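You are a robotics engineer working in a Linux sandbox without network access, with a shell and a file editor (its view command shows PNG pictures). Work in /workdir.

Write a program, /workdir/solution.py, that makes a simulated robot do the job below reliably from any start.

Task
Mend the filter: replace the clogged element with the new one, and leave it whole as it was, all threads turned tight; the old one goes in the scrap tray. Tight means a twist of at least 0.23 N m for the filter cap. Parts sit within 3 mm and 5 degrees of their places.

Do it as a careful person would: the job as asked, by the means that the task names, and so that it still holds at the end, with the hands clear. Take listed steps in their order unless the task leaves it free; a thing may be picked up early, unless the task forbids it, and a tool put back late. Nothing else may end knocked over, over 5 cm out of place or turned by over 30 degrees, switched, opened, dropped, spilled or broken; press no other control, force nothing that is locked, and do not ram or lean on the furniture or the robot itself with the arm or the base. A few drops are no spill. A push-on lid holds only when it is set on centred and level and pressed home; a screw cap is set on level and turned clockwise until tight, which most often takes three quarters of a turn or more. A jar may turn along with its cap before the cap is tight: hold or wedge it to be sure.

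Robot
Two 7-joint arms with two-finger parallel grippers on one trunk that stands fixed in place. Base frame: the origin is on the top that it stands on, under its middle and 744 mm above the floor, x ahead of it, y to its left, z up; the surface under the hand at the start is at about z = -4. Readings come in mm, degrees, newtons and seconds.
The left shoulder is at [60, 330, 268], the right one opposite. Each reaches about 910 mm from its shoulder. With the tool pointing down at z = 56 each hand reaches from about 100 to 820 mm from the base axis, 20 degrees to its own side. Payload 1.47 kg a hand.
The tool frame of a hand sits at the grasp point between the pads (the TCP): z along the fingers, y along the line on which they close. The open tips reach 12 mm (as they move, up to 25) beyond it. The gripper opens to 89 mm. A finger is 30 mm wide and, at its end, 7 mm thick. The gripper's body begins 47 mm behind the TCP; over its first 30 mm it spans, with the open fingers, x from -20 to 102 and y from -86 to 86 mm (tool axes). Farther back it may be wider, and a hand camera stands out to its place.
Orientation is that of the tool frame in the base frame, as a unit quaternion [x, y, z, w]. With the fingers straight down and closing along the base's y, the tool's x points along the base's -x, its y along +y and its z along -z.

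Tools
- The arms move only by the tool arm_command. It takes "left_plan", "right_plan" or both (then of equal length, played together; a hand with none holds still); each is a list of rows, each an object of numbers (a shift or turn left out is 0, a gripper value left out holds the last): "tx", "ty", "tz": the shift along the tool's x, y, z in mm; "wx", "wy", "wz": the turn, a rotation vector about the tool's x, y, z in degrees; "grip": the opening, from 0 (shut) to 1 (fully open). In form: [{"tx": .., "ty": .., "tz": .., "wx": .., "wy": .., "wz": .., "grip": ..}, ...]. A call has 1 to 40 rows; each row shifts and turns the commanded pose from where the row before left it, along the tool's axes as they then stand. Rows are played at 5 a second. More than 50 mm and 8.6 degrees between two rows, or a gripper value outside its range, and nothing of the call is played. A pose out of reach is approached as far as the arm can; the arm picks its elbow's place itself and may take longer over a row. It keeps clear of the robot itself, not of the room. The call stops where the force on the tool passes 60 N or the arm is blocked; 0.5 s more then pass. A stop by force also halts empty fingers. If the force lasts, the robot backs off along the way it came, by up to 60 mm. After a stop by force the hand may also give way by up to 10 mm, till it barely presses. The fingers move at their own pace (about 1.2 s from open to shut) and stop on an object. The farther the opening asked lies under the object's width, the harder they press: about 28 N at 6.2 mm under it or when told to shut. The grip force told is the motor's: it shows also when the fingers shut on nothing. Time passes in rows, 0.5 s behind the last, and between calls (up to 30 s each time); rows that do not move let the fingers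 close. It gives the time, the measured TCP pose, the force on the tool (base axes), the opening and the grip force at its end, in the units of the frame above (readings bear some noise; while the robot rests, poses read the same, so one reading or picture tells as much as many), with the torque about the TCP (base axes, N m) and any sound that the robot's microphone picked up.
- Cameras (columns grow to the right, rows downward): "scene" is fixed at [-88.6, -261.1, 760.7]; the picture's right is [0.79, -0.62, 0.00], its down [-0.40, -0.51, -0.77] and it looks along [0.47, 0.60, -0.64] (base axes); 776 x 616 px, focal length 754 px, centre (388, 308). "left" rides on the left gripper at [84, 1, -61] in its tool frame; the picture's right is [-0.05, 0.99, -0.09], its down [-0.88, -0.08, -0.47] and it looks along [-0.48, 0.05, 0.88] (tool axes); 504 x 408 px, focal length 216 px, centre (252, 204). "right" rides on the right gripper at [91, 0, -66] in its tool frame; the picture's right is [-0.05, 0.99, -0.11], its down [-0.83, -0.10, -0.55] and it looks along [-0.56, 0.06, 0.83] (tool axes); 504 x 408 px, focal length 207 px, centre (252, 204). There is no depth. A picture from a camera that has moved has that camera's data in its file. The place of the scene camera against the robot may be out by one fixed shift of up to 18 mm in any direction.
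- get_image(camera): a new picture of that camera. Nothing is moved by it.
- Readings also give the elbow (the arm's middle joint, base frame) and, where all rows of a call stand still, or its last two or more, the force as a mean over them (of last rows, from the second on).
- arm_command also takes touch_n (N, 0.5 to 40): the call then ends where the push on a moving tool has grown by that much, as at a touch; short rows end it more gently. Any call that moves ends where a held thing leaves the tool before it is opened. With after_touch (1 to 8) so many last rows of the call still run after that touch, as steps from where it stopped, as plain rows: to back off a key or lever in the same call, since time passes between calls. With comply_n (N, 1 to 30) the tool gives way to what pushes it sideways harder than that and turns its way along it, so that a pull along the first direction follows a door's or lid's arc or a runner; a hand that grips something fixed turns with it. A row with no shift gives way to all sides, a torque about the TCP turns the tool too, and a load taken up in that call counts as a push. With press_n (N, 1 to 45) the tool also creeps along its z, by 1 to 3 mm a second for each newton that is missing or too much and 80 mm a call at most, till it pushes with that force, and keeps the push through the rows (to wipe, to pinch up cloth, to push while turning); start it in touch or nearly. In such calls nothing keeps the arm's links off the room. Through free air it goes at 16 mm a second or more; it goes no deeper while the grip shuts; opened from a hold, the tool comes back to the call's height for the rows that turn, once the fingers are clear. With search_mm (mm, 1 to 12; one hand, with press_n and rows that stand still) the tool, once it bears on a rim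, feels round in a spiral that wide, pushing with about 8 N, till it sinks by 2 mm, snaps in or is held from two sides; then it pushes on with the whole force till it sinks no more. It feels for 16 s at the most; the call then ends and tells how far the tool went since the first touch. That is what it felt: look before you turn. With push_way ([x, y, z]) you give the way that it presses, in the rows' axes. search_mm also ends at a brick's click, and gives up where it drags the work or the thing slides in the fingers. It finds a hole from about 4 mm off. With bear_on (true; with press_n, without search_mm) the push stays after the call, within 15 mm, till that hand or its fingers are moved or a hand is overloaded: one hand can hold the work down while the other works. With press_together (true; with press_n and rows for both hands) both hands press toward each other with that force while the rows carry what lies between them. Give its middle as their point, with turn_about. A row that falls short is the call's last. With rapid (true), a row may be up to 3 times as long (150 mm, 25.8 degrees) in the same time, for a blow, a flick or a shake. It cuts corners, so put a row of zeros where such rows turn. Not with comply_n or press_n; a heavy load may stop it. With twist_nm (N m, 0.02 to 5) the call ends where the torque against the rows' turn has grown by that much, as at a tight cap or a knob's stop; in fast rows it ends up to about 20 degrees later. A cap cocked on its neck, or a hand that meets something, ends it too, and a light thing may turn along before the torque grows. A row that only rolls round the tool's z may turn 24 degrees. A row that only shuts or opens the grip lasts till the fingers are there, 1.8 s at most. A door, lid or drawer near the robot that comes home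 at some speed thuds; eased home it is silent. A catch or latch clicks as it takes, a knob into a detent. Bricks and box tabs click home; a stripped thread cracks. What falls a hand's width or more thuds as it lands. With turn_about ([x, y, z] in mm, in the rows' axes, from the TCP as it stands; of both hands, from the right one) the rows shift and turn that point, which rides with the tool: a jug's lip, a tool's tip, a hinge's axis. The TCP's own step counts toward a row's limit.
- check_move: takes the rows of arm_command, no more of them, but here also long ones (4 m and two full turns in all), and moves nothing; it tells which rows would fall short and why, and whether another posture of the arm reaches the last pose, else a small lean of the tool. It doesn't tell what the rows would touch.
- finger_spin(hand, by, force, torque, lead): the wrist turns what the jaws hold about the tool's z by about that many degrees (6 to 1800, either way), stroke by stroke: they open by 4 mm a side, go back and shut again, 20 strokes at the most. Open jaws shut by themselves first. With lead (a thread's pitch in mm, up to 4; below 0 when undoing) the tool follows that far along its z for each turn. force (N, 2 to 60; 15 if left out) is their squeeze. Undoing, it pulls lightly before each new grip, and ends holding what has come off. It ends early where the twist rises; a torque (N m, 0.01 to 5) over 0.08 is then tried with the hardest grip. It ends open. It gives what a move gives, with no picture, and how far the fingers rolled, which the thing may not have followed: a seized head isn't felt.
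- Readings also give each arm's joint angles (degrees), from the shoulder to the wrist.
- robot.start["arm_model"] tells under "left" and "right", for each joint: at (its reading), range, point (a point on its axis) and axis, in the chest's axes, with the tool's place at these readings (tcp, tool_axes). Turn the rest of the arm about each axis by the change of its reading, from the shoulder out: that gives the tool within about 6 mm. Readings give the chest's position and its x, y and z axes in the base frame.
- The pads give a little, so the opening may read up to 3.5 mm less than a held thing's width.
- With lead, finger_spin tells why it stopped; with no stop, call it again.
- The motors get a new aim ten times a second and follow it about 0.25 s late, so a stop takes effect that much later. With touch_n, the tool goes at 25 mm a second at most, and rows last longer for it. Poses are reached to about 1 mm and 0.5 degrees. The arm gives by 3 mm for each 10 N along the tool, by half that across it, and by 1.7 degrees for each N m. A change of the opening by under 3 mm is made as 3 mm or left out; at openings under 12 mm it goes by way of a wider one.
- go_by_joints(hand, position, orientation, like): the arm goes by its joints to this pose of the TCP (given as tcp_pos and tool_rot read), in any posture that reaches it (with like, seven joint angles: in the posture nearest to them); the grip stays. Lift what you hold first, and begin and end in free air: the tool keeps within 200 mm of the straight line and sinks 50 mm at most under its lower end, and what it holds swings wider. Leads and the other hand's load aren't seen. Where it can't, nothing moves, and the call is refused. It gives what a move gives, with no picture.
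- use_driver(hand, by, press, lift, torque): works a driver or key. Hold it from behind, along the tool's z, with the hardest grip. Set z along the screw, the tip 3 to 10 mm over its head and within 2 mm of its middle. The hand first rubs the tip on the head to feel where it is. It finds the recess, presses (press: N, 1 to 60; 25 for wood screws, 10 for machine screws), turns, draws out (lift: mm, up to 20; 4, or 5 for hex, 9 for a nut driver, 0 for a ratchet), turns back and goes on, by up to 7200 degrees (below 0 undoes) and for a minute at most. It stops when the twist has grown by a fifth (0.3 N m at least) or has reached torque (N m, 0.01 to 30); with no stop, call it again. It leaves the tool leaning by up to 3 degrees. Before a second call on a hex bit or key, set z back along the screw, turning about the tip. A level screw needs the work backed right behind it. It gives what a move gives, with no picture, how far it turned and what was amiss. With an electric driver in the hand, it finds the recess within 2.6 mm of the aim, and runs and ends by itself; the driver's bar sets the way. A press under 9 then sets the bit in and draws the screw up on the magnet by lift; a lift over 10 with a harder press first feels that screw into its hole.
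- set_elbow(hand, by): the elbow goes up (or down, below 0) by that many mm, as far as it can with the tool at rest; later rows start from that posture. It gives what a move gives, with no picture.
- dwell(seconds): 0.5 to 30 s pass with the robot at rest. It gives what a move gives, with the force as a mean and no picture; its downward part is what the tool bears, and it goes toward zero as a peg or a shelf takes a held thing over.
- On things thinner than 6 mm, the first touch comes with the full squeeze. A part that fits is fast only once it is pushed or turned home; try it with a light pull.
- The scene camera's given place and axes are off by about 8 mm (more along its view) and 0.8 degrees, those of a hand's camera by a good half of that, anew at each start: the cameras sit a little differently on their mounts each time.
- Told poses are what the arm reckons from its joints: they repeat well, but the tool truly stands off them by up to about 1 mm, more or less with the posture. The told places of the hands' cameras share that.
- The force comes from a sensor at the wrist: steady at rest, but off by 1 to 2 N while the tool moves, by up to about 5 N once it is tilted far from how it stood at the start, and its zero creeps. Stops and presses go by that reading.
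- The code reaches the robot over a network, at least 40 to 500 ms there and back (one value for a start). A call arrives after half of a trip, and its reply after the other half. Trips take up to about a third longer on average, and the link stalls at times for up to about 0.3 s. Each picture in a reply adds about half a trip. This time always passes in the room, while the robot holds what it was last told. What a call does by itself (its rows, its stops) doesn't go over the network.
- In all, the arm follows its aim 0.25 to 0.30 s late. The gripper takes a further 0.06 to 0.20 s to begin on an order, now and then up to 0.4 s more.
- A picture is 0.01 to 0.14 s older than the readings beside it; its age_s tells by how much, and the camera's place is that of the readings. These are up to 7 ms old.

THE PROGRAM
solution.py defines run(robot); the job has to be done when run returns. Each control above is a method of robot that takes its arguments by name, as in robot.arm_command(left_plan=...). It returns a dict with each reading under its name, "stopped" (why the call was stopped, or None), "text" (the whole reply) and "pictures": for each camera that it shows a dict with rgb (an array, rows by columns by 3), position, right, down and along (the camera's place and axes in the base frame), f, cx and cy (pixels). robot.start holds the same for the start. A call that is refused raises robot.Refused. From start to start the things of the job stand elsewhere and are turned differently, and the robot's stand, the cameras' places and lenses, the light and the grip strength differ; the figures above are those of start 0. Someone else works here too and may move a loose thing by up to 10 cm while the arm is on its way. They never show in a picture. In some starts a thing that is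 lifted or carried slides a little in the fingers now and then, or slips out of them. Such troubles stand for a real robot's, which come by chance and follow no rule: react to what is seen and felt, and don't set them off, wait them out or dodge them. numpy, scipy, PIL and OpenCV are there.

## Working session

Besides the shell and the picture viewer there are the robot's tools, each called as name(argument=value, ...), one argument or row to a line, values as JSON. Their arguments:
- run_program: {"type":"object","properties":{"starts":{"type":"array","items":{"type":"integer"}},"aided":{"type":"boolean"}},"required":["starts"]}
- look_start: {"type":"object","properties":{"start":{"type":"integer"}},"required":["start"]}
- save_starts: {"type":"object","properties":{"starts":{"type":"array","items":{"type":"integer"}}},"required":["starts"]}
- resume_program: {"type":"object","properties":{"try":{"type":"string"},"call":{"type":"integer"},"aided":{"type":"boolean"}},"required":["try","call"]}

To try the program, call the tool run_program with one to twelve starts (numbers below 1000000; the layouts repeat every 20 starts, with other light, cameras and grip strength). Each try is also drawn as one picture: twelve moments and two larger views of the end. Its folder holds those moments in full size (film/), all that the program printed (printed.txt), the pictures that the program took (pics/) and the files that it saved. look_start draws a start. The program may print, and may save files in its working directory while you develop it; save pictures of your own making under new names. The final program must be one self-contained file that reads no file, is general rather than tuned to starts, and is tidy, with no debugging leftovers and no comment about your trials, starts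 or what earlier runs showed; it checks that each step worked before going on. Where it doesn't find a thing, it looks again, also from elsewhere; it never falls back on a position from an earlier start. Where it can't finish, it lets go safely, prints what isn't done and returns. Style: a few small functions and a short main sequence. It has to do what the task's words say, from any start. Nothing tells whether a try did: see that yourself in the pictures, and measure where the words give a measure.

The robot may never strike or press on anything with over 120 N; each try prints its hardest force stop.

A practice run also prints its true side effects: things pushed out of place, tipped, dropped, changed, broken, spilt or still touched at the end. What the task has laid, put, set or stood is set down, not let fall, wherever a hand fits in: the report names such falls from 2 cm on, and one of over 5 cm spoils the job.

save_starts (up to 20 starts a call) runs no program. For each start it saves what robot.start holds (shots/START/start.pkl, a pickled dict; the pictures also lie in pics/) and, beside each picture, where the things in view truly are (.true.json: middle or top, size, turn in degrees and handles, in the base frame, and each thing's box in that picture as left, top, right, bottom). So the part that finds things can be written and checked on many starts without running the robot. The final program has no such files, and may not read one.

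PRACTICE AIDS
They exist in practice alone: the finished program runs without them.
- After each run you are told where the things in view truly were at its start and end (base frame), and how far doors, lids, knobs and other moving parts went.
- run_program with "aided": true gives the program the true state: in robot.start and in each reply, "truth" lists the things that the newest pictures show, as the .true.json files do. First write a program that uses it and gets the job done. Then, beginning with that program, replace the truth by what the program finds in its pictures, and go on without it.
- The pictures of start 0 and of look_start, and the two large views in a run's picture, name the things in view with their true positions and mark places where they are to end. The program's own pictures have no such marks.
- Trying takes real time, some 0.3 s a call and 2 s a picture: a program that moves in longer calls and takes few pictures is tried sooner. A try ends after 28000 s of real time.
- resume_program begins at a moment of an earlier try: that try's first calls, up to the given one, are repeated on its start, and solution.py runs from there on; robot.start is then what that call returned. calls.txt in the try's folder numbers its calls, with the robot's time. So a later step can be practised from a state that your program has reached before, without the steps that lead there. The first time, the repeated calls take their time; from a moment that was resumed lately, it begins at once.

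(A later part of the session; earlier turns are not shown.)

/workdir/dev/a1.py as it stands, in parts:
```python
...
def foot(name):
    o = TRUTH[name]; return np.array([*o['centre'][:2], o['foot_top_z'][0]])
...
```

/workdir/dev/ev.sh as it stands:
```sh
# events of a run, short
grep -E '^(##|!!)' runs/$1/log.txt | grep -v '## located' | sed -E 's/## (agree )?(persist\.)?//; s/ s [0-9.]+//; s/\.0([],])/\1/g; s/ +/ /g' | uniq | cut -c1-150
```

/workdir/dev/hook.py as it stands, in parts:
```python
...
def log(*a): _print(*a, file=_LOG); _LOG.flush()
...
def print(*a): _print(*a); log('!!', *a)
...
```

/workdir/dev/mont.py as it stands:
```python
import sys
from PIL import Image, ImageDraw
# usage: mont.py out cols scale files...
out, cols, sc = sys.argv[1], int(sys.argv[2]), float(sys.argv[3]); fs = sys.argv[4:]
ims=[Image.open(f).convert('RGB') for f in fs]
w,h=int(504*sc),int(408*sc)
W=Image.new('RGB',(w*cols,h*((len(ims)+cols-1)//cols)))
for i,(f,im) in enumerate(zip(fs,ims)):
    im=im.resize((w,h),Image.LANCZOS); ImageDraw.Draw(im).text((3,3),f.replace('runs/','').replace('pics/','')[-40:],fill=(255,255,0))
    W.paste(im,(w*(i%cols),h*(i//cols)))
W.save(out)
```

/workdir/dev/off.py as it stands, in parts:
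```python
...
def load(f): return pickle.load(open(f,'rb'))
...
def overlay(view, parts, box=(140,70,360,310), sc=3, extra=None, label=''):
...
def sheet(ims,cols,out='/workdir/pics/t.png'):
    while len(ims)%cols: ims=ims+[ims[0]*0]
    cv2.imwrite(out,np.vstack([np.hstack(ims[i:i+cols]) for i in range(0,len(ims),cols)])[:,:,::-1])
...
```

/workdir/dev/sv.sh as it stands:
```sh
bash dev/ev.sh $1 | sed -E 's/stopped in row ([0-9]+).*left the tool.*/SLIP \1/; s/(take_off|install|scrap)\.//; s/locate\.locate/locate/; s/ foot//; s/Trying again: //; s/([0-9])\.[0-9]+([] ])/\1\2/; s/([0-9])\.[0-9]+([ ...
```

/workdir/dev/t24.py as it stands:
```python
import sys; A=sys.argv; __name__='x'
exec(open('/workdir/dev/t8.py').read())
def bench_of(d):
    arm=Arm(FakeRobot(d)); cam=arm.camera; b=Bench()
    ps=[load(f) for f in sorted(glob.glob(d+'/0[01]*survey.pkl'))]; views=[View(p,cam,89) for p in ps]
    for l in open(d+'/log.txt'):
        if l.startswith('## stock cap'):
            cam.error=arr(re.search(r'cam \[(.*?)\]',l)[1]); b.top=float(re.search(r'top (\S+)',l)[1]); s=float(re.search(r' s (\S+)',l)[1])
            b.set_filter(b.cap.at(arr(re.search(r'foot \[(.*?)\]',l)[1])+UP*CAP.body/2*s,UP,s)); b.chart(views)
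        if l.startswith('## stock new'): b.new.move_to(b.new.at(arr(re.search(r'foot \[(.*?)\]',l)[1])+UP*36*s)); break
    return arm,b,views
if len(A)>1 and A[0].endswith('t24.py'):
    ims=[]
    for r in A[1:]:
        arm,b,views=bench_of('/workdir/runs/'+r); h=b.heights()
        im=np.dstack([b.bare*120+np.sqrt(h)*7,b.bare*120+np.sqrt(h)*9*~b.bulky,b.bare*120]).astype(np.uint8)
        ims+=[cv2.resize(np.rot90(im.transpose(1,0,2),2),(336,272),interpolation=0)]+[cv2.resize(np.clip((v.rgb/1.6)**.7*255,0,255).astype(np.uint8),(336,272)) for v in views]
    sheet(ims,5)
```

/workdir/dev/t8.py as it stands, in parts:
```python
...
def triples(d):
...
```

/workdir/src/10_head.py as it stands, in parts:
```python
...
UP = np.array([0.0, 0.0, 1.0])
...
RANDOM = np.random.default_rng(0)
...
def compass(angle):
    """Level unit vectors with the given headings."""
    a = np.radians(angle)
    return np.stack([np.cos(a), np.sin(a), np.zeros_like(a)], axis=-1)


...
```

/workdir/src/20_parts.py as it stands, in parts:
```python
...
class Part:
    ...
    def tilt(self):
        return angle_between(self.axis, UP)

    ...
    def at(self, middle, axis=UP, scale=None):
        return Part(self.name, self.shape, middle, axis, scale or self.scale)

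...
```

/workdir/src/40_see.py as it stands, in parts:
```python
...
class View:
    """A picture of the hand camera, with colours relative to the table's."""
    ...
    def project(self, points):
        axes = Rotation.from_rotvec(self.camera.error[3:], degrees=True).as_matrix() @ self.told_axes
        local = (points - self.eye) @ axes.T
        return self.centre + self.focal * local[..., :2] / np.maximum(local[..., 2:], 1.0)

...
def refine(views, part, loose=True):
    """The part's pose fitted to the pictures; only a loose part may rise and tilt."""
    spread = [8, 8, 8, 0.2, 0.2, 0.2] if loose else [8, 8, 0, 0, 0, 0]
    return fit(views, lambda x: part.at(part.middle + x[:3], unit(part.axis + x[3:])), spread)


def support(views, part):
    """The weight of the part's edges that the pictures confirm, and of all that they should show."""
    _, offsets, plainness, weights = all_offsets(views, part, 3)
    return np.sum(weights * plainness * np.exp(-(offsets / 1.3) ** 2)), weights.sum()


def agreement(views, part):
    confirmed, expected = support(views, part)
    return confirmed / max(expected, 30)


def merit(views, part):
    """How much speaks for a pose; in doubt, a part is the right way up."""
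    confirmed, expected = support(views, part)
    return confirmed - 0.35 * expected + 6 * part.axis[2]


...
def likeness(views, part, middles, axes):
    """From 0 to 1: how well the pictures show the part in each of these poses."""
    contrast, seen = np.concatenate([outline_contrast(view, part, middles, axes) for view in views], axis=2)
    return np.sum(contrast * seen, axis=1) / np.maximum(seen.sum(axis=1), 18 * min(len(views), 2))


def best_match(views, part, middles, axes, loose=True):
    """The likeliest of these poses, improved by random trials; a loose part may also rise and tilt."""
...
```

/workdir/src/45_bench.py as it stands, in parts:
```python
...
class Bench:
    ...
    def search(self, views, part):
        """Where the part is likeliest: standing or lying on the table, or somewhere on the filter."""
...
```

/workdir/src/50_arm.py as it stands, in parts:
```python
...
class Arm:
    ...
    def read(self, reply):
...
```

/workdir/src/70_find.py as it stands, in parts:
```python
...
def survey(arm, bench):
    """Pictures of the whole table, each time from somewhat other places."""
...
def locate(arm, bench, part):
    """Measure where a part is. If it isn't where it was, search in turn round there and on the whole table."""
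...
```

run_program(
  starts=[140,141,142,143,144,145,146,147,148,149,150,171],
  aided=true,
)

```text
start 140: the program ran to its end; ended at 692 s after 406 calls; force stops 0; side effects: diesel element is still touched; picture: runs/033_start140/film.png
truly, at the start (base frame, mm): new element middle [270.0, 303.0, 32.0], turned -62.0 degrees; filter cap middle [291.0, 160.0, 103.0], turned 177.0 degrees; diesel scrap top [379.0, 22.0, 0.0], turned -79.0 degrees; scrap tray middle [379.0, 22.0, 8.0], turned -79.0 degrees; leaflet middle [578.0, 255.0, 121.0], turned -94.0 degrees
truly, at the end (base frame, mm): new element middle [367.0, -159.0, 29.0], turned 76.0 degrees; strainer middle [424.0, 147.0, 4.0], turned 102.0 degrees; retainer middle [242.0, 24.0, 2.0], turned -83.0 degrees; filter cap middle [140.0, 111.0, 42.0], turned -47.0 degrees; clogged element middle [380.0, 25.0, 36.0], turned -28.0 degrees; diesel scrap top [390.0, 18.0, 0.0], turned -81.0 degrees; scrap tray middle [390.0, 18.0, 8.0], turned -81.0 degrees
Trying again: injected slip of the retainer
Trying again: injected slip of the strainer
Trying again: injected slip of the clogged element
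Trying again: injected slip of the clogged element
Trying again: stopped in row 6 (right hand): the held thing left the tool; the commanded pose is now the measured one
Trying again: the new element slid in the fingers
Trying again: the new element found no rest
Trying again: the new element found no rest
Trying again: the new element found no rest
Trying again: the new element found no rest
Trying again: the new element found no rest
Trying again: the new element found no rest
Trying again: the new element found no rest
Trying again: the new element found no rest
CRASH RuntimeError('dev abort')

start 141: the program ran to its end; ended at 1243 s after 615 calls; force stops 0; side effects: none; picture: runs/033_start141/film.png
truly, at the start (base frame, mm): new element middle [220.0, 249.0, 37.0], turned -85.0 degrees; filter cap middle [245.0, 57.0, 109.0], turned -93.0 degrees; diesel scrap top [258.0, -142.0, 3.0], turned -64.0 degrees; leaflet middle [534.0, -79.0, 135.0], turned -99.0 degrees; scrap tray middle [258.0, -142.0, 11.0], turned -64.0 degrees
truly, at the end (base frame, mm): new element middle [245.0, 57.0, 78.0], turned -35.0 degrees; filter cap middle [245.0, 57.0, 109.0], turned -57.0 degrees; clogged element middle [255.0, -140.0, 41.0], turned -162.0 degrees; diesel scrap top [254.0, -143.0, 3.0], turned -63.0 degrees; leaflet middle [534.0, -79.0, 135.0], turned -99.0 degrees; scrap tray middle [254.0, -143.0, 11.0], turned -63.0 degrees
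Trying again: injected slip of the retainer
Trying again: injected slip of the strainer
Trying again: the hand met something on its way to the strainer
Trying again: the hand met something on its way to the strainer
Trying again: the hand met something on its way to the strainer
Trying again: injected slip of the clogged element
Trying again: injected slip of the clogged element
The filter is mended.

start 142: the program ran to its end; ended at 584 s after 404 calls; force stops 0; side effects: none; picture: runs/033_start142/film.png
truly, at the start (base frame, mm): new element middle [248.0, 217.0, 35.0], turned -62.0 degrees; filter cap middle [240.0, 88.0, 114.0], turned 160.0 degrees; diesel scrap top [170.0, -172.0, -2.0], turned -129.0 degrees; leaflet middle [549.0, -45.0, 122.0], turned -79.0 degrees; scrap tray middle [170.0, -172.0, 6.0], turned -129.0 degrees
truly, at the end (base frame, mm): new element middle [304.0, 274.0, 35.0], turned -62.0 degrees; strainer middle [240.0, 88.0, 123.0], turned -90.0 degrees; retainer middle [240.0, 88.0, 134.0], turned -90.0 degrees; filter cap middle [186.0, -379.0, 35.0], turned -173.0 degrees; clogged element middle [240.0, 88.0, 79.0], turned -90.0 degrees; diesel scrap top [170.0, -172.0, -2.0], turned -129.0 degrees; leaflet middle [554.0, -44.0, 122.0], turned -78.0 degrees; scrap tray middle [170.0, -172.0, 6.0], turned -129.0 degrees
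Trying again: injected slip of the cap
Trying again: there is no pose in reach
Trying again: there is no pose in reach
Trying again: there is no pose in reach
Trying again: there is no pose in reach
Trying again: there is no pose in reach
Trying again: there is no pose in reach
Trying again: there is no pose in reach
Trying again: there is no pose in reach
Trying again: there is no pose in reach
Trying again: there is no pose in reach
CRASH RuntimeError('dev abort')

start 143: the program ran to its end; ended at 875 s after 507 calls; force stops 0; side effects: diesel clogged was dropped, not set down; picture: runs/033_start143/film.png
truly, at the start (base frame, mm): new element middle [204.0, 47.0, 33.0], turned 153.0 degrees; filter cap middle [318.0, -91.0, 113.0], turned -129.0 degrees; diesel scrap top [164.0, -174.0, -5.0], turned -53.0 degrees; leaflet middle [545.0, -92.0, 120.0], turned -107.0 degrees
truly, at the end (base frame, mm): filter cap middle [318.0, -91.0, 110.0], turned 13.0 degrees; clogged element middle [133.0, -142.0, 24.0], turned -52.0 degrees; diesel scrap top [164.0, -174.0, -5.0], turned -53.0 degrees; leaflet middle [545.0, -92.0, 120.0], turned -107.0 degrees; scrap tray middle [164.0, -174.0, 3.0], turned -53.0 degrees
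Trying again: injected slip of the retainer
Trying again: injected slip of the clogged element
Trying again: the arm fell short
Trying again: injected slip of the new element
Trying again: injected slip of the strainer
The filter is mended.

start 144: the program ran to its end; ended at 1245 s after 660 calls; force stops 0; side effects: none; picture: runs/033_start144/film.png
truly, at the start (base frame, mm): new element middle [117.0, 116.0, 28.0], turned 55.0 degrees; filter cap middle [274.0, 120.0, 96.0], turned -86.0 degrees; diesel scrap top [135.0, -2.0, -3.0], turned -95.0 degrees; leaflet middle [491.0, 187.0, 130.0], turned -90.0 degrees
truly, at the end (base frame, mm): new element middle [217.0, 91.0, 24.0], turned -152.0 degrees; strainer middle [556.0, -130.0, 1.0], turned -53.0 degrees; filter cap middle [680.0, -211.0, 38.0], turned -134.0 degrees; clogged element middle [130.0, 1.0, 33.0], turned -149.0 degrees; diesel scrap top [134.0, -1.0, -3.0], turned -95.0 degrees; scrap tray middle [134.0, -1.0, 6.0], turned -95.0 degrees; leaflet middle [560.0, 237.0, 130.0], turned -69.0 degrees
Trying again: injected slip of the cap
Trying again: the retainer slid in the fingers
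Trying again: injected slip of the new element
Trying again: injected slip of the new element
Trying again: injected slip of the new element
Trying again: the hand met something on its way to the new element
Trying again: the hand met something on its way to the new element
Trying again: the hand met something on its way to the new element
Trying again: the hand met something on its way to the new element
Trying again: the hand met something on its way to the new element
Trying again: the hand met something on its way to the new element
Trying again: the hand met something on its way to the new element
Trying again: the hand met something on its way to the new element
Trying again: the hand met something on its way to the new element
CRASH RuntimeError('dev abort')

start 145: the program ran to its end; ended at 1332 s after 750 calls; force stops 0; side effects: none; picture: runs/033_start145/film.png
truly, at the start (base frame, mm): new element middle [352.0, 145.0, 32.0], turned -95.0 degrees; filter cap middle [311.0, 35.0, 102.0], turned -81.0 degrees; diesel scrap top [257.0, -143.0, -1.0], turned -96.0 degrees; leaflet middle [612.0, 63.0, 119.0], turned -68.0 degrees; scrap tray middle [257.0, -143.0, 8.0], turned -96.0 degrees
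truly, at the end (base frame, mm): new element middle [310.0, 35.0, 73.0], turned 78.0 degrees; strainer middle [413.0, -208.0, 18.0], turned 5.0 degrees; filter cap middle [239.0, 172.0, 42.0], turned 54.0 degrees; clogged element middle [256.0, -145.0, 36.0], turned 119.0 degrees; diesel scrap top [257.0, -143.0, -1.0], turned -96.0 degrees; leaflet middle [612.0, 63.0, 119.0], turned -68.0 degrees
Trying again: injected slip of the strainer
Trying again: injected slip of the clogged element
Trying again: injected slip of the strainer
Trying again: the strainer isn't to be found
Trying again: the strainer isn't to be found
CRASH RuntimeError('dev abort')

start 146: the program ran to its end; ended at 873 s after 690 calls; force stops 0; side effects: none; picture: runs/033_start146/film.png
truly, at the start (base frame, mm): new element middle [233.0, 207.0, 38.0], turned 95.0 degrees; filter cap middle [178.0, 78.0, 112.0], turned -75.0 degrees; diesel scrap top [151.0, -142.0, 2.0], turned -101.0 degrees; leaflet middle [439.0, 210.0, 134.0], turned -76.0 degrees
truly, at the end (base frame, mm): new element middle [233.0, 207.0, 38.0], turned 95.0 degrees; strainer middle [572.0, -193.0, 22.0], turned -179.0 degrees; retainer middle [500.0, -270.0, 5.0], turned 150.0 degrees; filter cap middle [320.0, -69.0, 49.0], turned 45.0 degrees; clogged element middle [179.0, 79.0, 81.0], turned -75.0 degrees; diesel scrap top [151.0, -142.0, 2.0], turned -101.0 degrees; leaflet middle [449.0, 227.0, 134.0], turned -72.0 degrees; scrap tray middle [151.0, -142.0, 10.0], turned -101.0 degrees
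Trying again: injected slip of the cap
Trying again: injected slip of the retainer
Trying again: the hand met something on its way to the retainer
Trying again: the retainer slid in the fingers
Trying again: injected slip of the strainer
Trying again: the hand met something on its way to the strainer
Trying again: there is no pose in reach
Trying again: there is no pose in reach
Trying again: there is no pose in reach
Trying again: there is no pose in reach
Trying again: there is no pose in reach
Trying again: there is no pose in reach
Trying again: there is no pose in reach
CRASH RuntimeError('dev abort')

start 147: the program ran to its end; ended at 1201 s after 661 calls; force stops 0; side effects: none; picture: runs/033_start147/film.png
truly, at the start (base frame, mm): new element middle [291.0, 237.0, 36.0], turned -55.0 degrees; filter cap middle [293.0, 33.0, 113.0], turned -93.0 degrees; diesel scrap top [175.0, -171.0, 0.0], turned -69.0 degrees; leaflet middle [506.0, 109.0, 132.0], turned -91.0 degrees
truly, at the end (base frame, mm): new element middle [294.0, 33.0, 80.0], turned -92.0 degrees; filter cap middle [293.0, 33.0, 113.0], turned 104.0 degrees; clogged element middle [175.0, -170.0, 40.0], turned 136.0 degrees; diesel scrap top [175.0, -171.0, 0.0], turned -69.0 degrees; leaflet middle [506.0, 109.0, 132.0], turned -91.0 degrees; scrap tray middle [175.0, -171.0, 8.0], turned -69.0 degrees
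Trying again: injected slip of the strainer
Trying again: injected slip of the clogged element
Trying again: injected slip of the clogged element
Trying again: injected slip of the new element
Trying again: the cap isn't between the fingers
Trying again: the cap slid in the fingers
The filter is mended.

start 148: the program ran to its end; ended at 1876 s after 851 calls; force stops 0; side effects: none; picture: runs/033_start148/film.png
truly, at the start (base frame, mm): new element middle [348.0, 191.0, 38.0], turned 57.0 degrees; filter cap middle [297.0, 18.0, 114.0], turned 95.0 degrees; diesel scrap top [239.0, -214.0, 4.0], turned -145.0 degrees; scrap tray middle [239.0, -214.0, 13.0], turned -145.0 degrees; leaflet middle [633.0, -14.0, 139.0], turned -104.0 degrees
truly, at the end (base frame, mm): new element middle [297.0, 18.0, 81.0], turned 51.0 degrees; filter cap middle [297.0, 18.0, 112.0], turned -86.0 degrees; clogged element middle [266.0, -270.0, 43.0], turned -4.0 degrees; diesel scrap top [246.0, -272.0, 4.0], turned -165.0 degrees; leaflet middle [635.0, -14.0, 139.0], turned -104.0 degrees; scrap tray middle [246.0, -272.0, 13.0], turned -165.0 degrees
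Trying again: injected slip of the cap
Trying again: injected slip of the clogged element
Trying again: injected slip of the clogged element
Trying again: injected slip of the cap
Trying again: the cap slid in the fingers
Trying again: stopped in row 8 (right hand): the held thing left the tool; the commanded pose is now the measured one
Trying again: stopped in row 5 (right hand): the held thing left the tool; the commanded pose is now the measured one
The filter is mended.

start 149: the program ran to its end; ended at 958 s after 528 calls; force stops 0; side effects: none; picture: runs/033_start149/film.png
truly, at the start (base frame, mm): new element middle [291.0, 277.0, 32.0], turned -120.0 degrees; filter cap middle [258.0, 139.0, 106.0], turned -88.0 degrees; diesel scrap top [160.0, -12.0, -2.0], turned -104.0 degrees; leaflet middle [500.0, 159.0, 133.0], turned -92.0 degrees
truly, at the end (base frame, mm): new element middle [258.0, 140.0, 75.0], turned -125.0 degrees; filter cap middle [258.0, 139.0, 106.0], turned -68.0 degrees; clogged element middle [160.0, -9.0, 36.0], turned -57.0 degrees; diesel scrap top [160.0, -12.0, -2.0], turned -104.0 degrees; leaflet middle [500.0, 159.0, 133.0], turned -92.0 degrees; scrap tray middle [160.0, -12.0, 6.0], turned -104.0 degrees
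Trying again: injected slip of the cap
Trying again: injected slip of the strainer
Trying again: injected slip of the clogged element
Trying again: injected slip of the new element
The filter is mended.

start 150: the program ran to its end; ended at 1469 s after 704 calls; force stops 0; side effects: none; picture: runs/033_start150/film.png
truly, at the start (base frame, mm): new element middle [348.0, 116.0, 33.0], turned 95.0 degrees; filter cap middle [274.0, 22.0, 108.0], turned -88.0 degrees; diesel scrap top [255.0, -221.0, -2.0], turned -71.0 degrees; leaflet middle [582.0, -54.0, 137.0], turned -93.0 degrees; scrap tray middle [255.0, -221.0, 7.0], turned -71.0 degrees
truly, at the end (base frame, mm): new element middle [274.0, 23.0, 76.0], turned 99.0 degrees; filter cap middle [274.0, 22.0, 108.0], turned 96.0 degrees; clogged element middle [270.0, -260.0, 37.0], turned -56.0 degrees; diesel scrap top [260.0, -257.0, -2.0], turned -74.0 degrees; leaflet middle [591.0, -56.0, 137.0], turned -94.0 degrees; scrap tray middle [260.0, -257.0, 7.0], turned -74.0 degrees
Trying again: injected slip of the cap
Trying again: injected slip of the strainer
Trying again: injected slip of the clogged element
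Trying again: the hand met something on its way to the clogged element
Trying again: injected slip of the new element
The filter is mended.

start 171: the program ran to its end; ended at 965 s after 512 calls; force stops 0; side effects: none; picture: runs/033_start171/film.png
truly, at the start (base frame, mm): new element middle [418.0, -11.0, 33.0], turned 7.0 degrees; filter cap middle [535.0, 24.0, 107.0], turned 111.0 degrees; diesel scrap top [798.0, -21.0, -1.0], turned -35.0 degrees; leaflet middle [631.0, 284.0, 129.0], turned 5.0 degrees
truly, at the end (base frame, mm): new element middle [535.0, 25.0, 75.0], turned 17.0 degrees; filter cap middle [535.0, 24.0, 106.0], turned 59.0 degrees; clogged element middle [806.0, -25.0, 37.0], turned 49.0 degrees; diesel scrap top [798.0, -21.0, -1.0], turned -35.0 degrees
Trying again: injected slip of the retainer
Trying again: injected slip of the strainer
Trying again: injected slip of the strainer
Trying again: injected slip of the clogged element
The filter is mended.
```

```bash
cd /workdir && for s in 140 142 143 144 145 146; do echo "== $s"; bash dev/sv.sh 033_start$s | uniq | grep -v "^lower\|^feel" | tail -9 | cut -c1-115; done; python dev/mont.py pics/m33.png 3 1.0 $(for s in 140 142 143 144 145 146; do ls runs/033_start$s/pics/*_right.png | tail -2 | head -1; done)
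```

```text
== 140
locate clogged [ 416 -134 -3] tilt 0.1 A 0.93 | ([417, -134], [-4, 68], 0)
!! SLIP 6
locate clogged [ 418 -134 -3] tilt 0.1 A 0.93 | ([419, -134], [-4, 68], 0)
locate clogged [380 25 0] tilt 0.1 A 0.92 | ([380, 25], [0, 72], 0)
locate new [270 302 63] tilt 179.0 A 0.76 | ([270, 303], [-4, 68], 0)
set_aside.check_hold new [ 384 -164 40] tilt 76.0 A 0.68 | ([381, -148], [35, 99], 89)
set_aside.check_hold new [ 389 -182 64] tilt 90.0 A 0.36 | ([381, -148], [35, 99], 89)
!! the new slid in the fingers
!! the new found no rest
== 142
!! there is no pose in reach
locate cap [ 192 -429 35] tilt 89.7 A 0.75 | ([186, -379], [-13, 84], 90)
!! there is no pose in reach
locate cap [ 192 -429 35] tilt 89.8 A 0.74 | ([186, -379], [-13, 84], 90)
!! there is no pose in reach
locate cap [ 192 -429 35] tilt 89.7 A 0.75 | ([186, -379], [-13, 84], 90)
!! there is no pose in reach
locate cap [ 192 -429 35] tilt 89.4 A 0.76 | ([186, -379], [-13, 84], 90)
!! there is no pose in reach
== 143
locate strainer [ 270 -269 -8] tilt 0.2 A 0.90 | ([270, -269], [-8, 10], 0)
locate new [318 -90 37] tilt 0.2 A 0.86 | ([318, -91], [36, 118], 0)
locate strainer [ 270 -269 -8] tilt 0.3 A 0.88 | ([270, -269], [-8, 10], 0)
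locate strainer [317 -91. 112] tilt 0.2 A 0.91 | ([317, -91], [113, 131], 0)
locate retainer [247 68 -8] tilt 0.6 A 0.96 | ([248, 68], [-8, 5], 0)
locate retainer [318 -90 125] tilt 0.4 A 0.94 | ([319, -91], [126, 140], 0)
locate cap [361 71 -7] tilt 0.1 A 0.88 | ([361, 71], [-8, 97], 0)
locate cap [318 -90 68] tilt 0.1 A 0.86 | ([318, -91], [67, 172], 0)
!! The filter is mended.
== 144
!! the hand met something on its way to the new
locate new [191 115 19] tilt 81.5 A 0.85 | ([217, 91], [-13, 61], 83)
!! the hand met something on its way to the new
locate new [191 116 19] tilt 82.3 A 0.83 | ([217, 91], [-13, 61], 83)
!! the hand met something on its way to the new
locate new [191 115 19] tilt 81.8 A 0.85 | ([217, 91], [-13, 61], 83)
!! the hand met something on its way to the new
locate new [191 115 19] tilt 81.7 A 0.88 | ([217, 91], [-13, 61], 83)
!! the hand met something on its way to the new
== 145
locate strainer [ 596 -546 14] tilt 42.7 A 0.26 | ([413, -208], [-9, 45], 90)
!! the strainer isn't to be found
locate strainer [ 842 -521 -13] tilt 47.2 A 0.40 | ([413, -208], [-9, 45], 90)
locate strainer [ 537 -589 -14] tilt 100.3 A 0.30 | ([413, -208], [-9, 45], 90)
locate strainer [ 857 -513 -17] tilt 29.6 A 0.34 | ([413, -208], [-9, 45], 90)
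locate strainer [ 600 -178 -7] tilt 48.4 A 0.05 | ([413, -208], [-9, 45], 90)
locate strainer [ 855 -512 -16] tilt 29.0 A 0.33 | ([413, -208], [-9, 45], 90)
locate strainer [ 861 -514 -20] tilt 37.6 A 0.37 | ([413, -208], [-9, 45], 90)
!! the strainer isn't to be found
== 146
locate strainer [253 2 2] tilt 49.8 A 0.45 | ([257, -8], [-2, 16], 180)
locate strainer [228 204 -22] tilt 14.3 A 0.59 | ([257, -8], [-2, 16], 180)
locate strainer [256 -8 15] tilt 179.7 A 0.82 | ([257, -8], [-2, 16], 180)
!! the hand met something on its way to the strainer
locate strainer [256 -8 14] tilt 179.9 A 0.83 | ([257, -8], [-2, 16], 180)
locate strainer [ 620 -268 14] tilt 179.5 A 0.83 | ([621, -269], [-2, 16], 180)
locate strainer [ 571 -184 22] tilt 90.0 A 0.68 | ([572, -193], [-8, 52], 90)
locate strainer [230 205 -10] tilt 18.5 A 0.55 | ([572, -193], [-8, 52], 90)
!! there is no pose in reach
```

View /workdir/pics/m33.png

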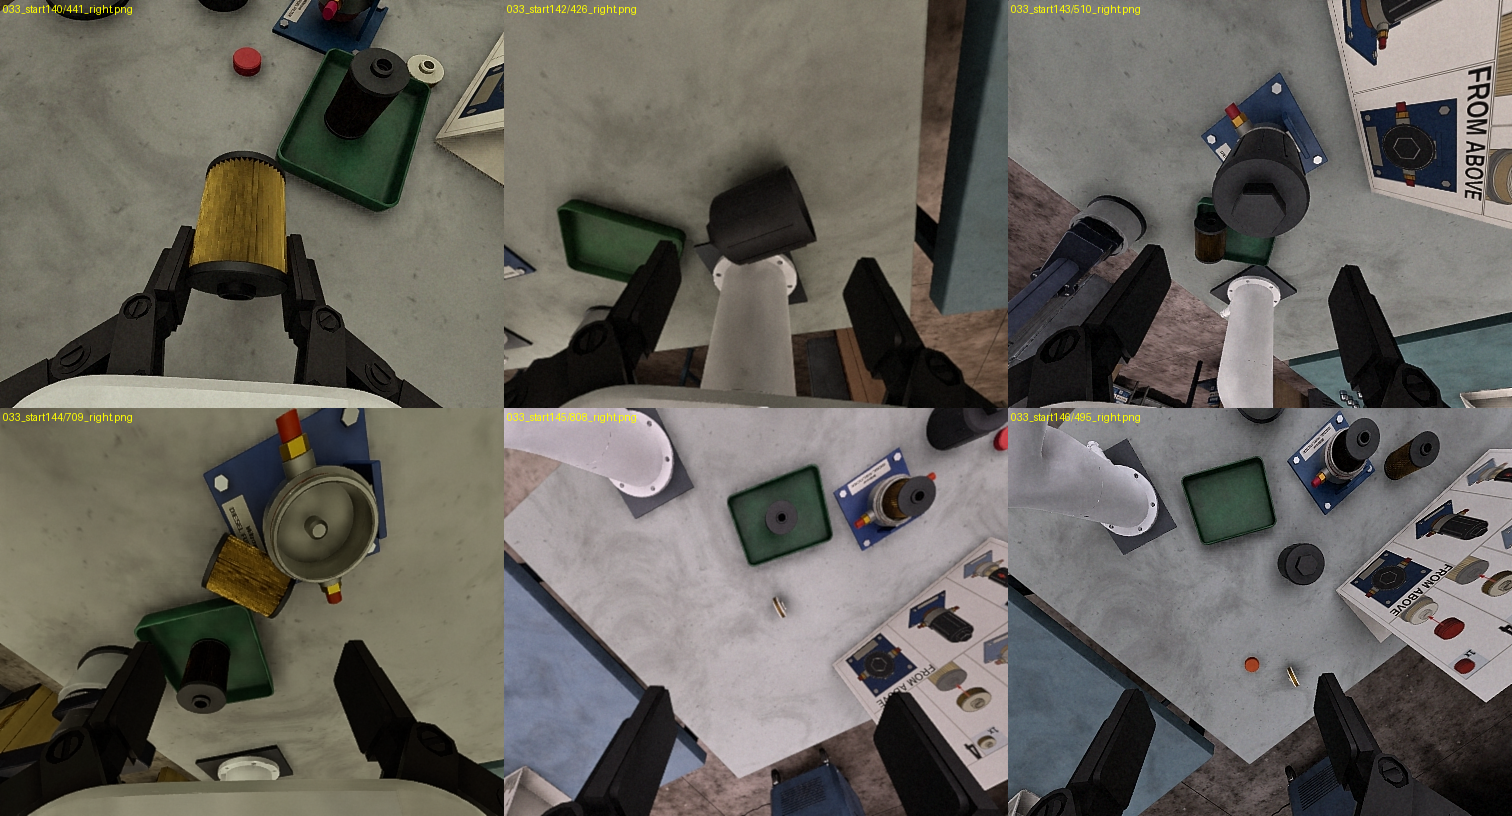

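```bash
cd /workdir && cat dev/t8.py dev/t10.py dev/t19.py; grep -n -B3 "agree locate new" runs/033_start140/log.txt | cut -c1-100; grep "stock new" runs/033_start140/log.txt; grep -h "stock new" runs/0[23]*/log.txt | sed -E 's/.*\], ([0-9]+)\)$/\1/' | sort | uniq -c
```

```text
# flip margins on recorded inspect triples
exec(open('/workdir/dev/off.py').read())
import re
USE_LOG=False
SH={'cap':CAP,'retainer':RETAINER,'strainer':STRAINER,'clogged element':ELEMENT,'new element':ELEMENT}
def arr(s): return np.array(s.split(),float)
def triples(d):
    cam=camera_of(d); fs=sorted(glob.glob(d+'/*.pkl'),key=lambda f:int(f.split('/')[-1].split('_')[0])); View(load(fs[0]),cam,89); pend=[]; b=Bench()
    byn={int(f.split('/')[-1].split('_')[0]):f for f in fs}
    for l in open(d+'/log.txt'):
        if l.startswith('## stock cap'):
            cam.error=arr(re.search(r'cam \[(.*?)\]',l)[1]); b.top=float(re.search(r'top (\S+)',l)[1]); s=float(re.search(r' s (\S+)',l)[1])
            b.housing.move_to(b.housing.at(np.r_[arr(re.search(r'foot \[(.*?)\]',l)[1])[:2],b.top+36*s],UP,s))
        if 'inspect PIC' in l: pend.append(int(l.split()[0]))
        m=re.match(r'## agree \S*locate (.*) foot \[(.*?)\]',l)
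        if m:
            if any(n not in byn for n in pend): return
            ps=[load(byn[n]) for n in pend]; n=pend[0]; pend=[]
            o=[o for k,o in ps[-1]['truth'].items() if m[1] in k][0]
            part=Part(m[1],SH[m[1]],None,UP,s); part.middle=np.array(o['centre'],float)-UP*(part.shape.height-part.shape.body)*s/2*np.cos(np.radians(o['tilt']))
            o=dict(o,foot=arr(m[2]),A=float(re.search(r' A (\S+)',l)[1]),seen_tilt=float(re.search(r'tilt (\S+)',l)[1]))
            if USE_LOG and (o['A']<.6 or apart(o['foot'],part.middle)>60): part.middle=o['foot']+UP*part.half*np.cos(np.radians(o['seen_tilt']))
            yield n,b,part,o,b.screened([View(p,cam,p['width']) for p in ps],part)
if __name__=='__main__':
  for d in sorted(glob.glob('/workdir/runs/'+sys.argv[1]+'*')):
    for n,b,part,o,views in triples(d):
        if 5<o['tilt']<175: continue
        r=[refine(views,part.at(part.middle,s*UP)) for s in (1,-1)]
        print(d[-7:],n,part.name,o['tilt'],np.round([np.dot(support(views,p),[1,-.35]) for p in r]),np.array([agreement(views,p) for p in r]))
import sys; A=sys.argv; __name__='x'
exec(open('/workdir/dev/t8.py').read())
ims=[]
for n,b,part,o,views in triples('/workdir/runs/'+A[1]):
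    if n<int(A[2]): continue
    print(n,o)
    f=recognise(views,part); print(f.middle,f.axis,f.tilt,agreement(views,f))
    for v in views: ims.append(overlay(v,[f],(140,90,360,290),2))
    for v in views:
        c=np.clip((v.colours[part.shape.colour]+1)/4*255,0,255).astype(np.uint8)[90:290,140:360]
        ims.append(np.dstack([cv2.resize(c,None,fx=2,fy=2)]*3))
    break
sheet(ims,3)
import sys; A=sys.argv; __name__='x'
exec(open('/workdir/dev/t8.py').read())
C={(r,n):(m,a) for r,n,m,a in load('/workdir/dev/lying.pkl')}
for r in sorted({k[0] for k in C}):
  for n,b,part,o,views in triples('/workdir/runs/019_start'+r):
    if (r,n) not in C: continue
    m,a=C[r,n]; t=(np.array(o['centre'])-m)@a; a=a*np.sign(t)
    f,g=[refine(views,part.at(m,s*a)) for s in(1,-1)]
    print(r,n,part.name[:3],'t %.1f'%abs(t),'A %.2f %.2f  merit %.1f  same pose %.1f'%(agreement(views,f),agreement(views,g),merit(views,f)-merit(views,g),merit(views,f)-merit(views,f.at(f.middle,-f.axis))),[round((v.eye-m)@a) for v in views],np.round(np.subtract(support(views,f),support(views,g))))
## stock new element foot [267.23 296.89   5.1 ] tilt 2.2 s 0.939 | true ([270.0, 303.0], [-4.0, 68.0], 0)
     72 0
```

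```bash
cd /workdir && grep -B8 "agree.*locate new" runs/033_start140/log.txt | grep -v CHECK | cut -c1-100; cat > dev/t28.py <<'E'
import sys; A=sys.argv; __name__='x'
exec(open('/workdir/dev/t8.py').read())
ims=[]
for n,b,part,o,views in triples('/workdir/runs/033_start140'):
    if part.name!='new element': continue
    g=part.at(np.array([267.23,296.89,5.1])+UP*part.half)
    for tag,f in (('true',refine(views,part)),('guess',refine(views,g)),('flip',refine(views,g.at(g.middle,-UP))),('trueflip',refine(views,part.at(part.middle,-UP)))):
        print(tag,f.middle,f.tilt.round(),agreement(views,f).round(2),merit(views,f).round(),np.round(support(views,f)))
        if tag in('true','flip'): ims+=[overlay(v,[f],(140,90,360,290),2) for v in views]
    break
sheet(ims,3)
E
python dev/t28.py
```

```text
322 locate.inspect.approach t 530.7 [252.1, 249.6, 153.1] F [0.5, -0.3, -0.2] Tz 0.01 w 88.4 0.0 j [
323 install.locate.inspect PIC
325 locate.inspect.approach t 535.5 [252.2, 249.0, 153.6] F [0.4, -0.3, -0.2] Tz 0.02 w 88.4 0.0 j [
326 install.locate.inspect PIC
328 locate.inspect.approach t 539.9 [252.7, 248.6, 153.0] F [0.3, -0.2, -0.3] Tz 0.02 w 88.4 0.0 j [
329 install.locate.inspect PIC
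## agree install.locate new element foot [270.74 302.66  63.83] tilt 179.0 s 0.939 A 0.76 | true ([2
true [270.45 303.6   30.44] 0.0 0.92 206.0 [324. 354.]
guess [270.5  303.57  30.45] 0.0 0.92 206.0 [324. 354.]
flip [270.5  303.27  29.93] 179.0 0.77 143.0 [273. 354.]
trueflip [270.43 303.54  29.96] 180.0 0.8 152.0 [282. 354.]
```

View /workdir/pics/t.png

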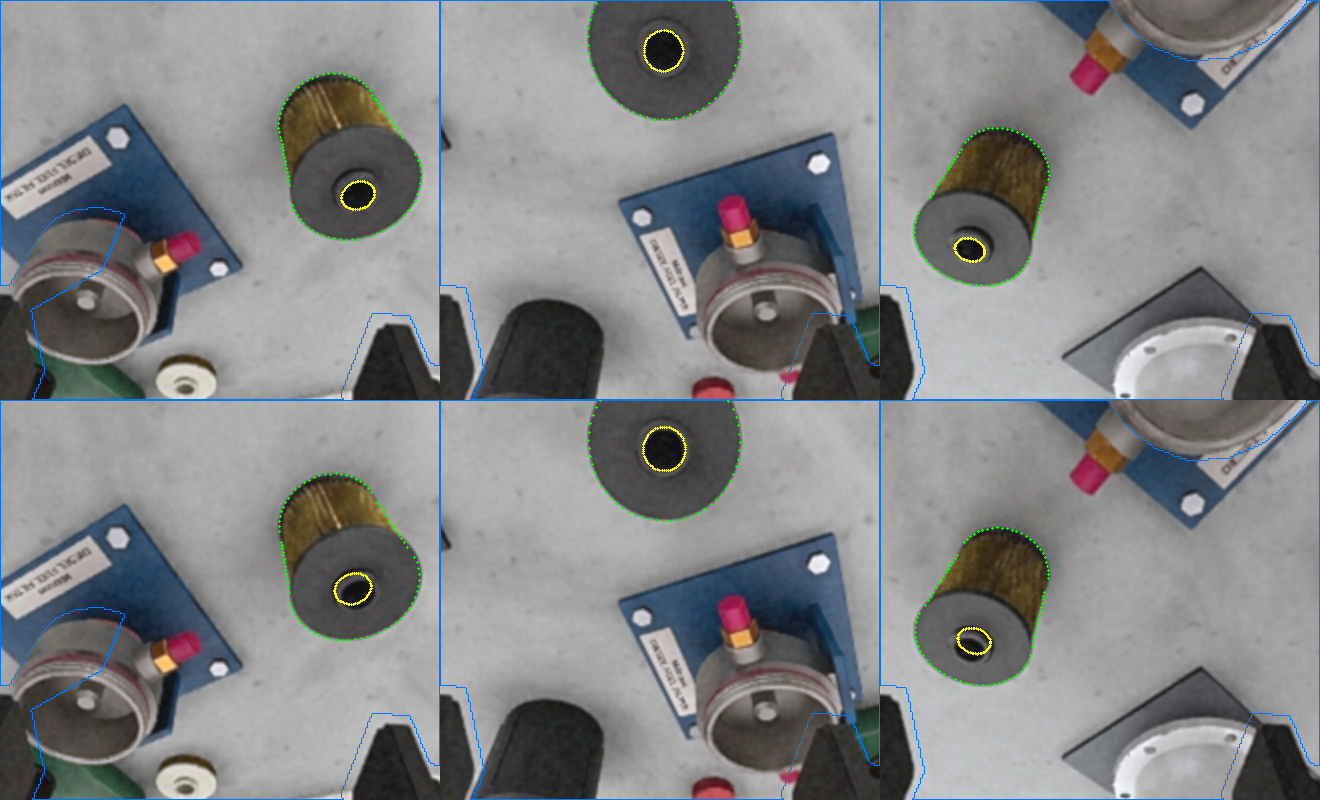

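```bash
cd /workdir && bash dev/sv.sh 033_start145 | grep -n "" | sed -n '/INJECT slip strainer/,$p' | tail -16 | cut -c1-110; cat > dev/t29.py <<'E'
import sys; A=sys.argv; sys.argv=['x']
exec(open('/workdir/dev/t24.py').read())
ims=[]
for r in ('033_start145','033_start146'):
    d='/workdir/runs/'+r; arm,b,_=bench_of(d)
    ps=[load(f) for f in sorted(glob.glob(d+'/*locate.survey.pkl'))[-4:]]; views=[View(p,arm.camera,89) for p in ps]
    o=ps[-1]['truth']['strainer']; c=np.array(o['centre'],float); part=b.strainer
    f=best_match(views,part,c+RANDOM.normal(0,3,(600,3)),compass(RANDOM.uniform(0,180,600)))
    g=b.search(views,part)
    for x in f,g: y=refine(views,x); print(r,x.middle,x.tilt.round(),likeness(views,part,x.middle[None],x.axis[None]),agreement(views,y).round(2),merit(views,y).round())
    for k in (0,1):
      for v in views:
        u=v.project(c).astype(int); sl=np.s_[max(u[1]-30,0):u[1]+30,max(u[0]-30,0):u[0]+30]
        im=np.clip((v.rgb/1.6)**.7*255,0,255) if k==0 else np.dstack([np.clip((v.colours['cream']+1)/3*255,0,255)]*3)
        ims.append(cv2.resize(im[sl].astype(np.uint8),(180,180),interpolation=cv2.INTER_CUBIC))
sheet(ims,8)
E
python dev/t29.py
```

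```text
46:locate strainer [ 356 -136 12] tilt 177.9 A 0.81 | ([357, -137], [-5, 11], 180)
47:lower -0 [ 0 -0.43 -0]
48:locate strainer [ 412 -216 19] tilt 90.3 A 0.67 | ([413, -208], [-9, 45], 90)
49:locate strainer [ 233 -335 38] tilt 37.8 A 0.04 | ([413, -208], [-9, 45], 90)
50:locate strainer [ 830 -492 12] tilt 40.7 A 0.30 | ([413, -208], [-9, 45], 90)
51:locate strainer [ 857 -512 -17] tilt 35.8 A 0.37 | ([413, -208], [-9, 45], 90)
52:locate strainer [ 860 -514 -20] tilt 28.7 A 0.34 | ([413, -208], [-9, 45], 90)
53:locate strainer [ 596 -546 14] tilt 42.7 A 0.26 | ([413, -208], [-9, 45], 90)
54:!! the strainer isn't to be found
55:locate strainer [ 842 -521 -13] tilt 47.2 A 0.40 | ([413, -208], [-9, 45], 90)
56:locate strainer [ 537 -589 -14] tilt 100.3 A 0.30 | ([413, -208], [-9, 45], 90)
57:locate strainer [ 857 -513 -17] tilt 29.6 A 0.34 | ([413, -208], [-9, 45], 90)
58:locate strainer [ 600 -178 -7] tilt 48.4 A 0.05 | ([413, -208], [-9, 45], 90)
59:locate strainer [ 855 -512 -16] tilt 29.0 A 0.33 | ([413, -208], [-9, 45], 90)
60:locate strainer [ 861 -514 -20] tilt 37.6 A 0.37 | ([413, -208], [-9, 45], 90)
61:!! the strainer isn't to be found
033_start145 [ 419.13 -238.61   24.19] 105.0 [-0.06] 0.2 -83.0
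033_start145 [ 846.48 -496.39   -2.48] 50.0 [0.66] 0.43 27.0
033_start146 [ 584.86 -193.63   30.87] 95.0 [0.34] 0.39 19.0
033_start146 [477.85 647.92  22.75] 42.0 [0.67] 0.18 -43.0
```

View /workdir/pics/t.png

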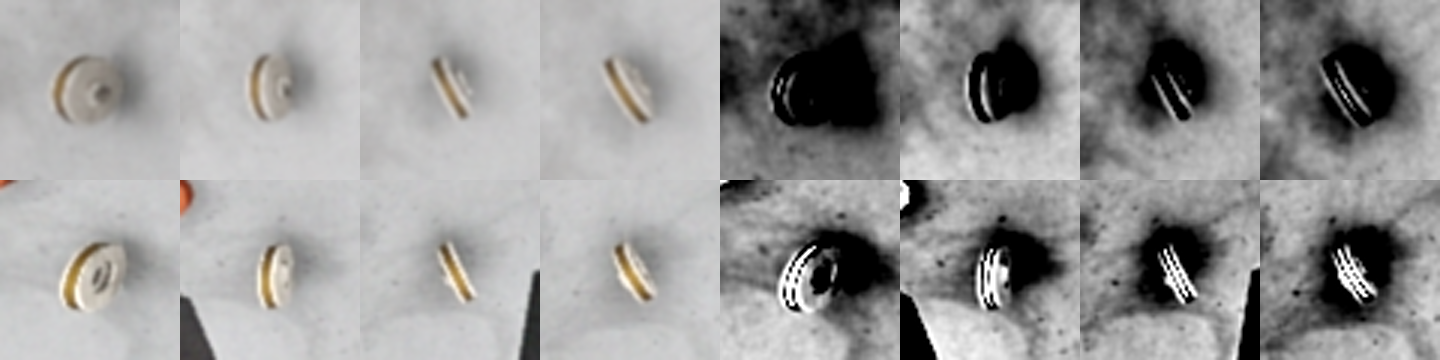

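```bash
cd /workdir && cat > dev/tray.py <<'E'
import glob,pickle,sys,numpy as np
for d in sorted(glob.glob('/workdir/runs/'+sys.argv[1])):
    ev=[];last={}
    for f in glob.glob(d+'/*.pkl'):
        n=int(f.split('/')[-1].split('_')[0]); t=pickle.load(open(f,'rb'))['truth']
        ev+=[(n,k,t[k]['centre'][:2]) for k in('scrap tray','leaflet') if k in t]
    n=0
    for l in open(d+'/log.txt'):
        if l[0].isdigit(): n=int(l.split()[0])
        if 'INJECT' in l: ev.append((n,'INJ',l[15:-1].replace(' element','')))
    out=[]
    for n,k,v in sorted(ev):
        if k=='INJ': out.append(f'{n}:{v.split()[0]}'+str(np.array(v.split('[')[1][:-1].split(),float).astype(int)))
        elif k not in last or np.hypot(*np.subtract(v,last[k]))>4: last[k]=v; out.append(f'{n}:{k[-4:].upper()}{np.array(v,int)}')
    print(d[-3:],' '.join(out))
E
python dev/tray.py '033_*'; cat > dev/gh.py <<'E'
import glob,re,numpy as np
H={'cap':(43.15,40),'retainer':(6.5,18),'strainer':(6,24),'clogged element':(36,26.5),'new element':(36,26.5)}
T=[];G=[]
for d in sorted(glob.glob('/workdir/runs/0*/log.txt')):
    top=0
    for l in open(d):
        if l.startswith('## stock cap'): top=float(re.search(r'top (\S+)',l)[1])
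        m=re.match(r'## agree \S*locate (.*) foot \[(.*?)\] tilt (\S+) s (\S+) A (\S+) \| true \(\[(.*?)\], \[(.*?)\], (\d+)',l)
        if not m or int(d.split('/')[-2][:3])<21: continue
        h,r=np.array(H[m[1]])*float(m[4]); foot=np.array(m[2].split(),float); t=np.radians(float(m[3])); A=float(m[5]); c=np.array(m[6].split(','),float)
        low=foot[2]+h*np.cos(t)-h*abs(np.cos(t))-r*np.sin(t)-top
        ok=abs(np.linalg.norm(foot[:2]-c)-h*np.sin(t))<9 and abs(np.degrees(t)-int(m[8]))<12
        if ok and A<.72: T.append((A,m[1][:3],round(np.degrees(t)),round(low)))
        if not ok and A>.48: G.append((A,m[1][:3],round(np.degrees(t)),round(low),d.split('/')[-2][1:3]+'_'+d.split('/')[-2][9:]))
print('TRUE',sorted(T)); print('GHOST',sorted(G))
E
python dev/gh.py
```

```text
140 7:FLET[578 255] 7:TRAY[379  22] 129:retainer[240   9  68] 160:strainer[351  99 139] 200:clogged[354  65 132] 224:TRAY[390  18] 250:clogged[403 -81 103]
141 7:FLET[534 -79] 7:TRAY[ 258 -142] 140:retainer[ 355 -309  168] 233:strainer[ 315 -232  103] 323:TRAY[ 254 -143] 358:clogged[244  56 153] 380:clogged[ 254 -139  109]
142 7:FLET[549 -45] 7:TRAY[ 170 -172] 93:cap[300  20 236] 99:FLET[554 -44]
143 7:FLET[545 -92] 7:TRAY[ 164 -174] 127:retainer[259  91 105] 197:clogged[ 183 -163  103] 243:new[204  46 139] 321:strainer[318 -89 162]
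144 7:FLET[491 187] 7:TRAY[135  -2] 99:cap[266 151 245] 142:FLET[524 186] 185:FLET[537 207] 194:FLET[545 214] 214:FLET[553 216] 253:FLET[560 237] 397:new[233 121 139] 447:new[155 143 166] 488:new[210 141 173]
145 7:FLET[612  63] 7:TRAY[ 257 -143] 164:strainer[310  34 153] 221:clogged[286 -41 145] 474:strainer[330  22 153]
146 7:FLET[439 210] 7:TRAY[ 151 -142] 98:cap[179  78 257] 167:retainer[335 -57 155] 250:FLET[449 227] 310:strainer[235  33 164]
147 7:FLET[506 109] 7:TRAY[ 175 -171] 171:strainer[ 400 -209   66] 202:clogged[ 201 -126  108] 288:clogged[ 541 -291  108] 348:new[293 237 182]
148 7:FLET[633 -14] 7:TRAY[ 239 -214] 93:cap[411  54 185] 258:clogged[276 -74 139] 265:TRAY[ 246 -272] 319:clogged[ 549 -314  112] 492:cap[ 375 -357  229]
149 7:FLET[500 159] 7:TRAY[160 -12] 93:cap[275  52 218] 221:strainer[ 339 -110   64] 261:clogged[160 -10 104] 321:new[292 276 178]
150 7:FLET[582 -54] 7:TRAY[ 255 -221] 105:cap[253 121 199] 111:FLET[591 -56] 241:strainer[280  84 157] 283:clogged[ 260 -176  106] 290:TRAY[ 260 -257] 489:new[313  71 179]
171 7:FLET[631 284] 31:TRAY[798 -21] 133:retainer[472  50 168] 229:strainer[534  24 155] 251:strainer[421  78  91] 282:clogged[800 -26 103]
TRUE [(0.64, 'clo', 89, 3), (0.65, 'clo', 89, 4), (0.67, 'clo', 1, 7), (0.67, 'str', 90, 2), (0.68, 'cap', 90, 0), (0.68, 'str', 90, 0), (0.69, 'cap', 89, -2), (0.7, 'cap', 89, -2), (0.7, 'cap', 90, -2), (0.7, 'cap', 90, -1), (0.71, 'cap', 89, -1)]
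GHOST [(0.52, 'new', 4, -2, '33_144'), (0.55, 'str', 18, -16, '33_146'), (0.58, 'ret', 89, 6, '33_144'), (0.59, 'str', 14, -26, '33_146'), (0.64, 'ret', 88, -25, '27_139'), (0.68, 'ret', 88, -26, '27_139'), (0.7, 'ret', 90, -25, '27_139'), (0.71, 'ret', 88, -26, '27_139'), (0.72, 'ret', 89, -26, '27_139'), (0.73, 'ret', 88, -26, '27_139'), (0.73, 'ret', 88, -24, '27_139'), (0.73, 'ret', 89, -25, '27_139'), (0.76, 'new', 179, 0, '33_140'), (0.79, 'ret', 62, -42, '33_146'), (0.8, 'new', 180, 0, '33_150'), (0.81, 'clo', 90, 1, '33_145'), (0.82, 'new', 180, 0, '25_115'), (0.84, 'clo', 180, 0, '33_150'), (0.84, 'str', 178, 5, '25_116'), (0.88, 'new', 0, 4, '25_122'), (0.92, 'ret', 178, 0, '25_116'), (0.92, 'ret', 178, 1, '25_116'), (0.95, 'ret', 180, 1, '25_116')]
```

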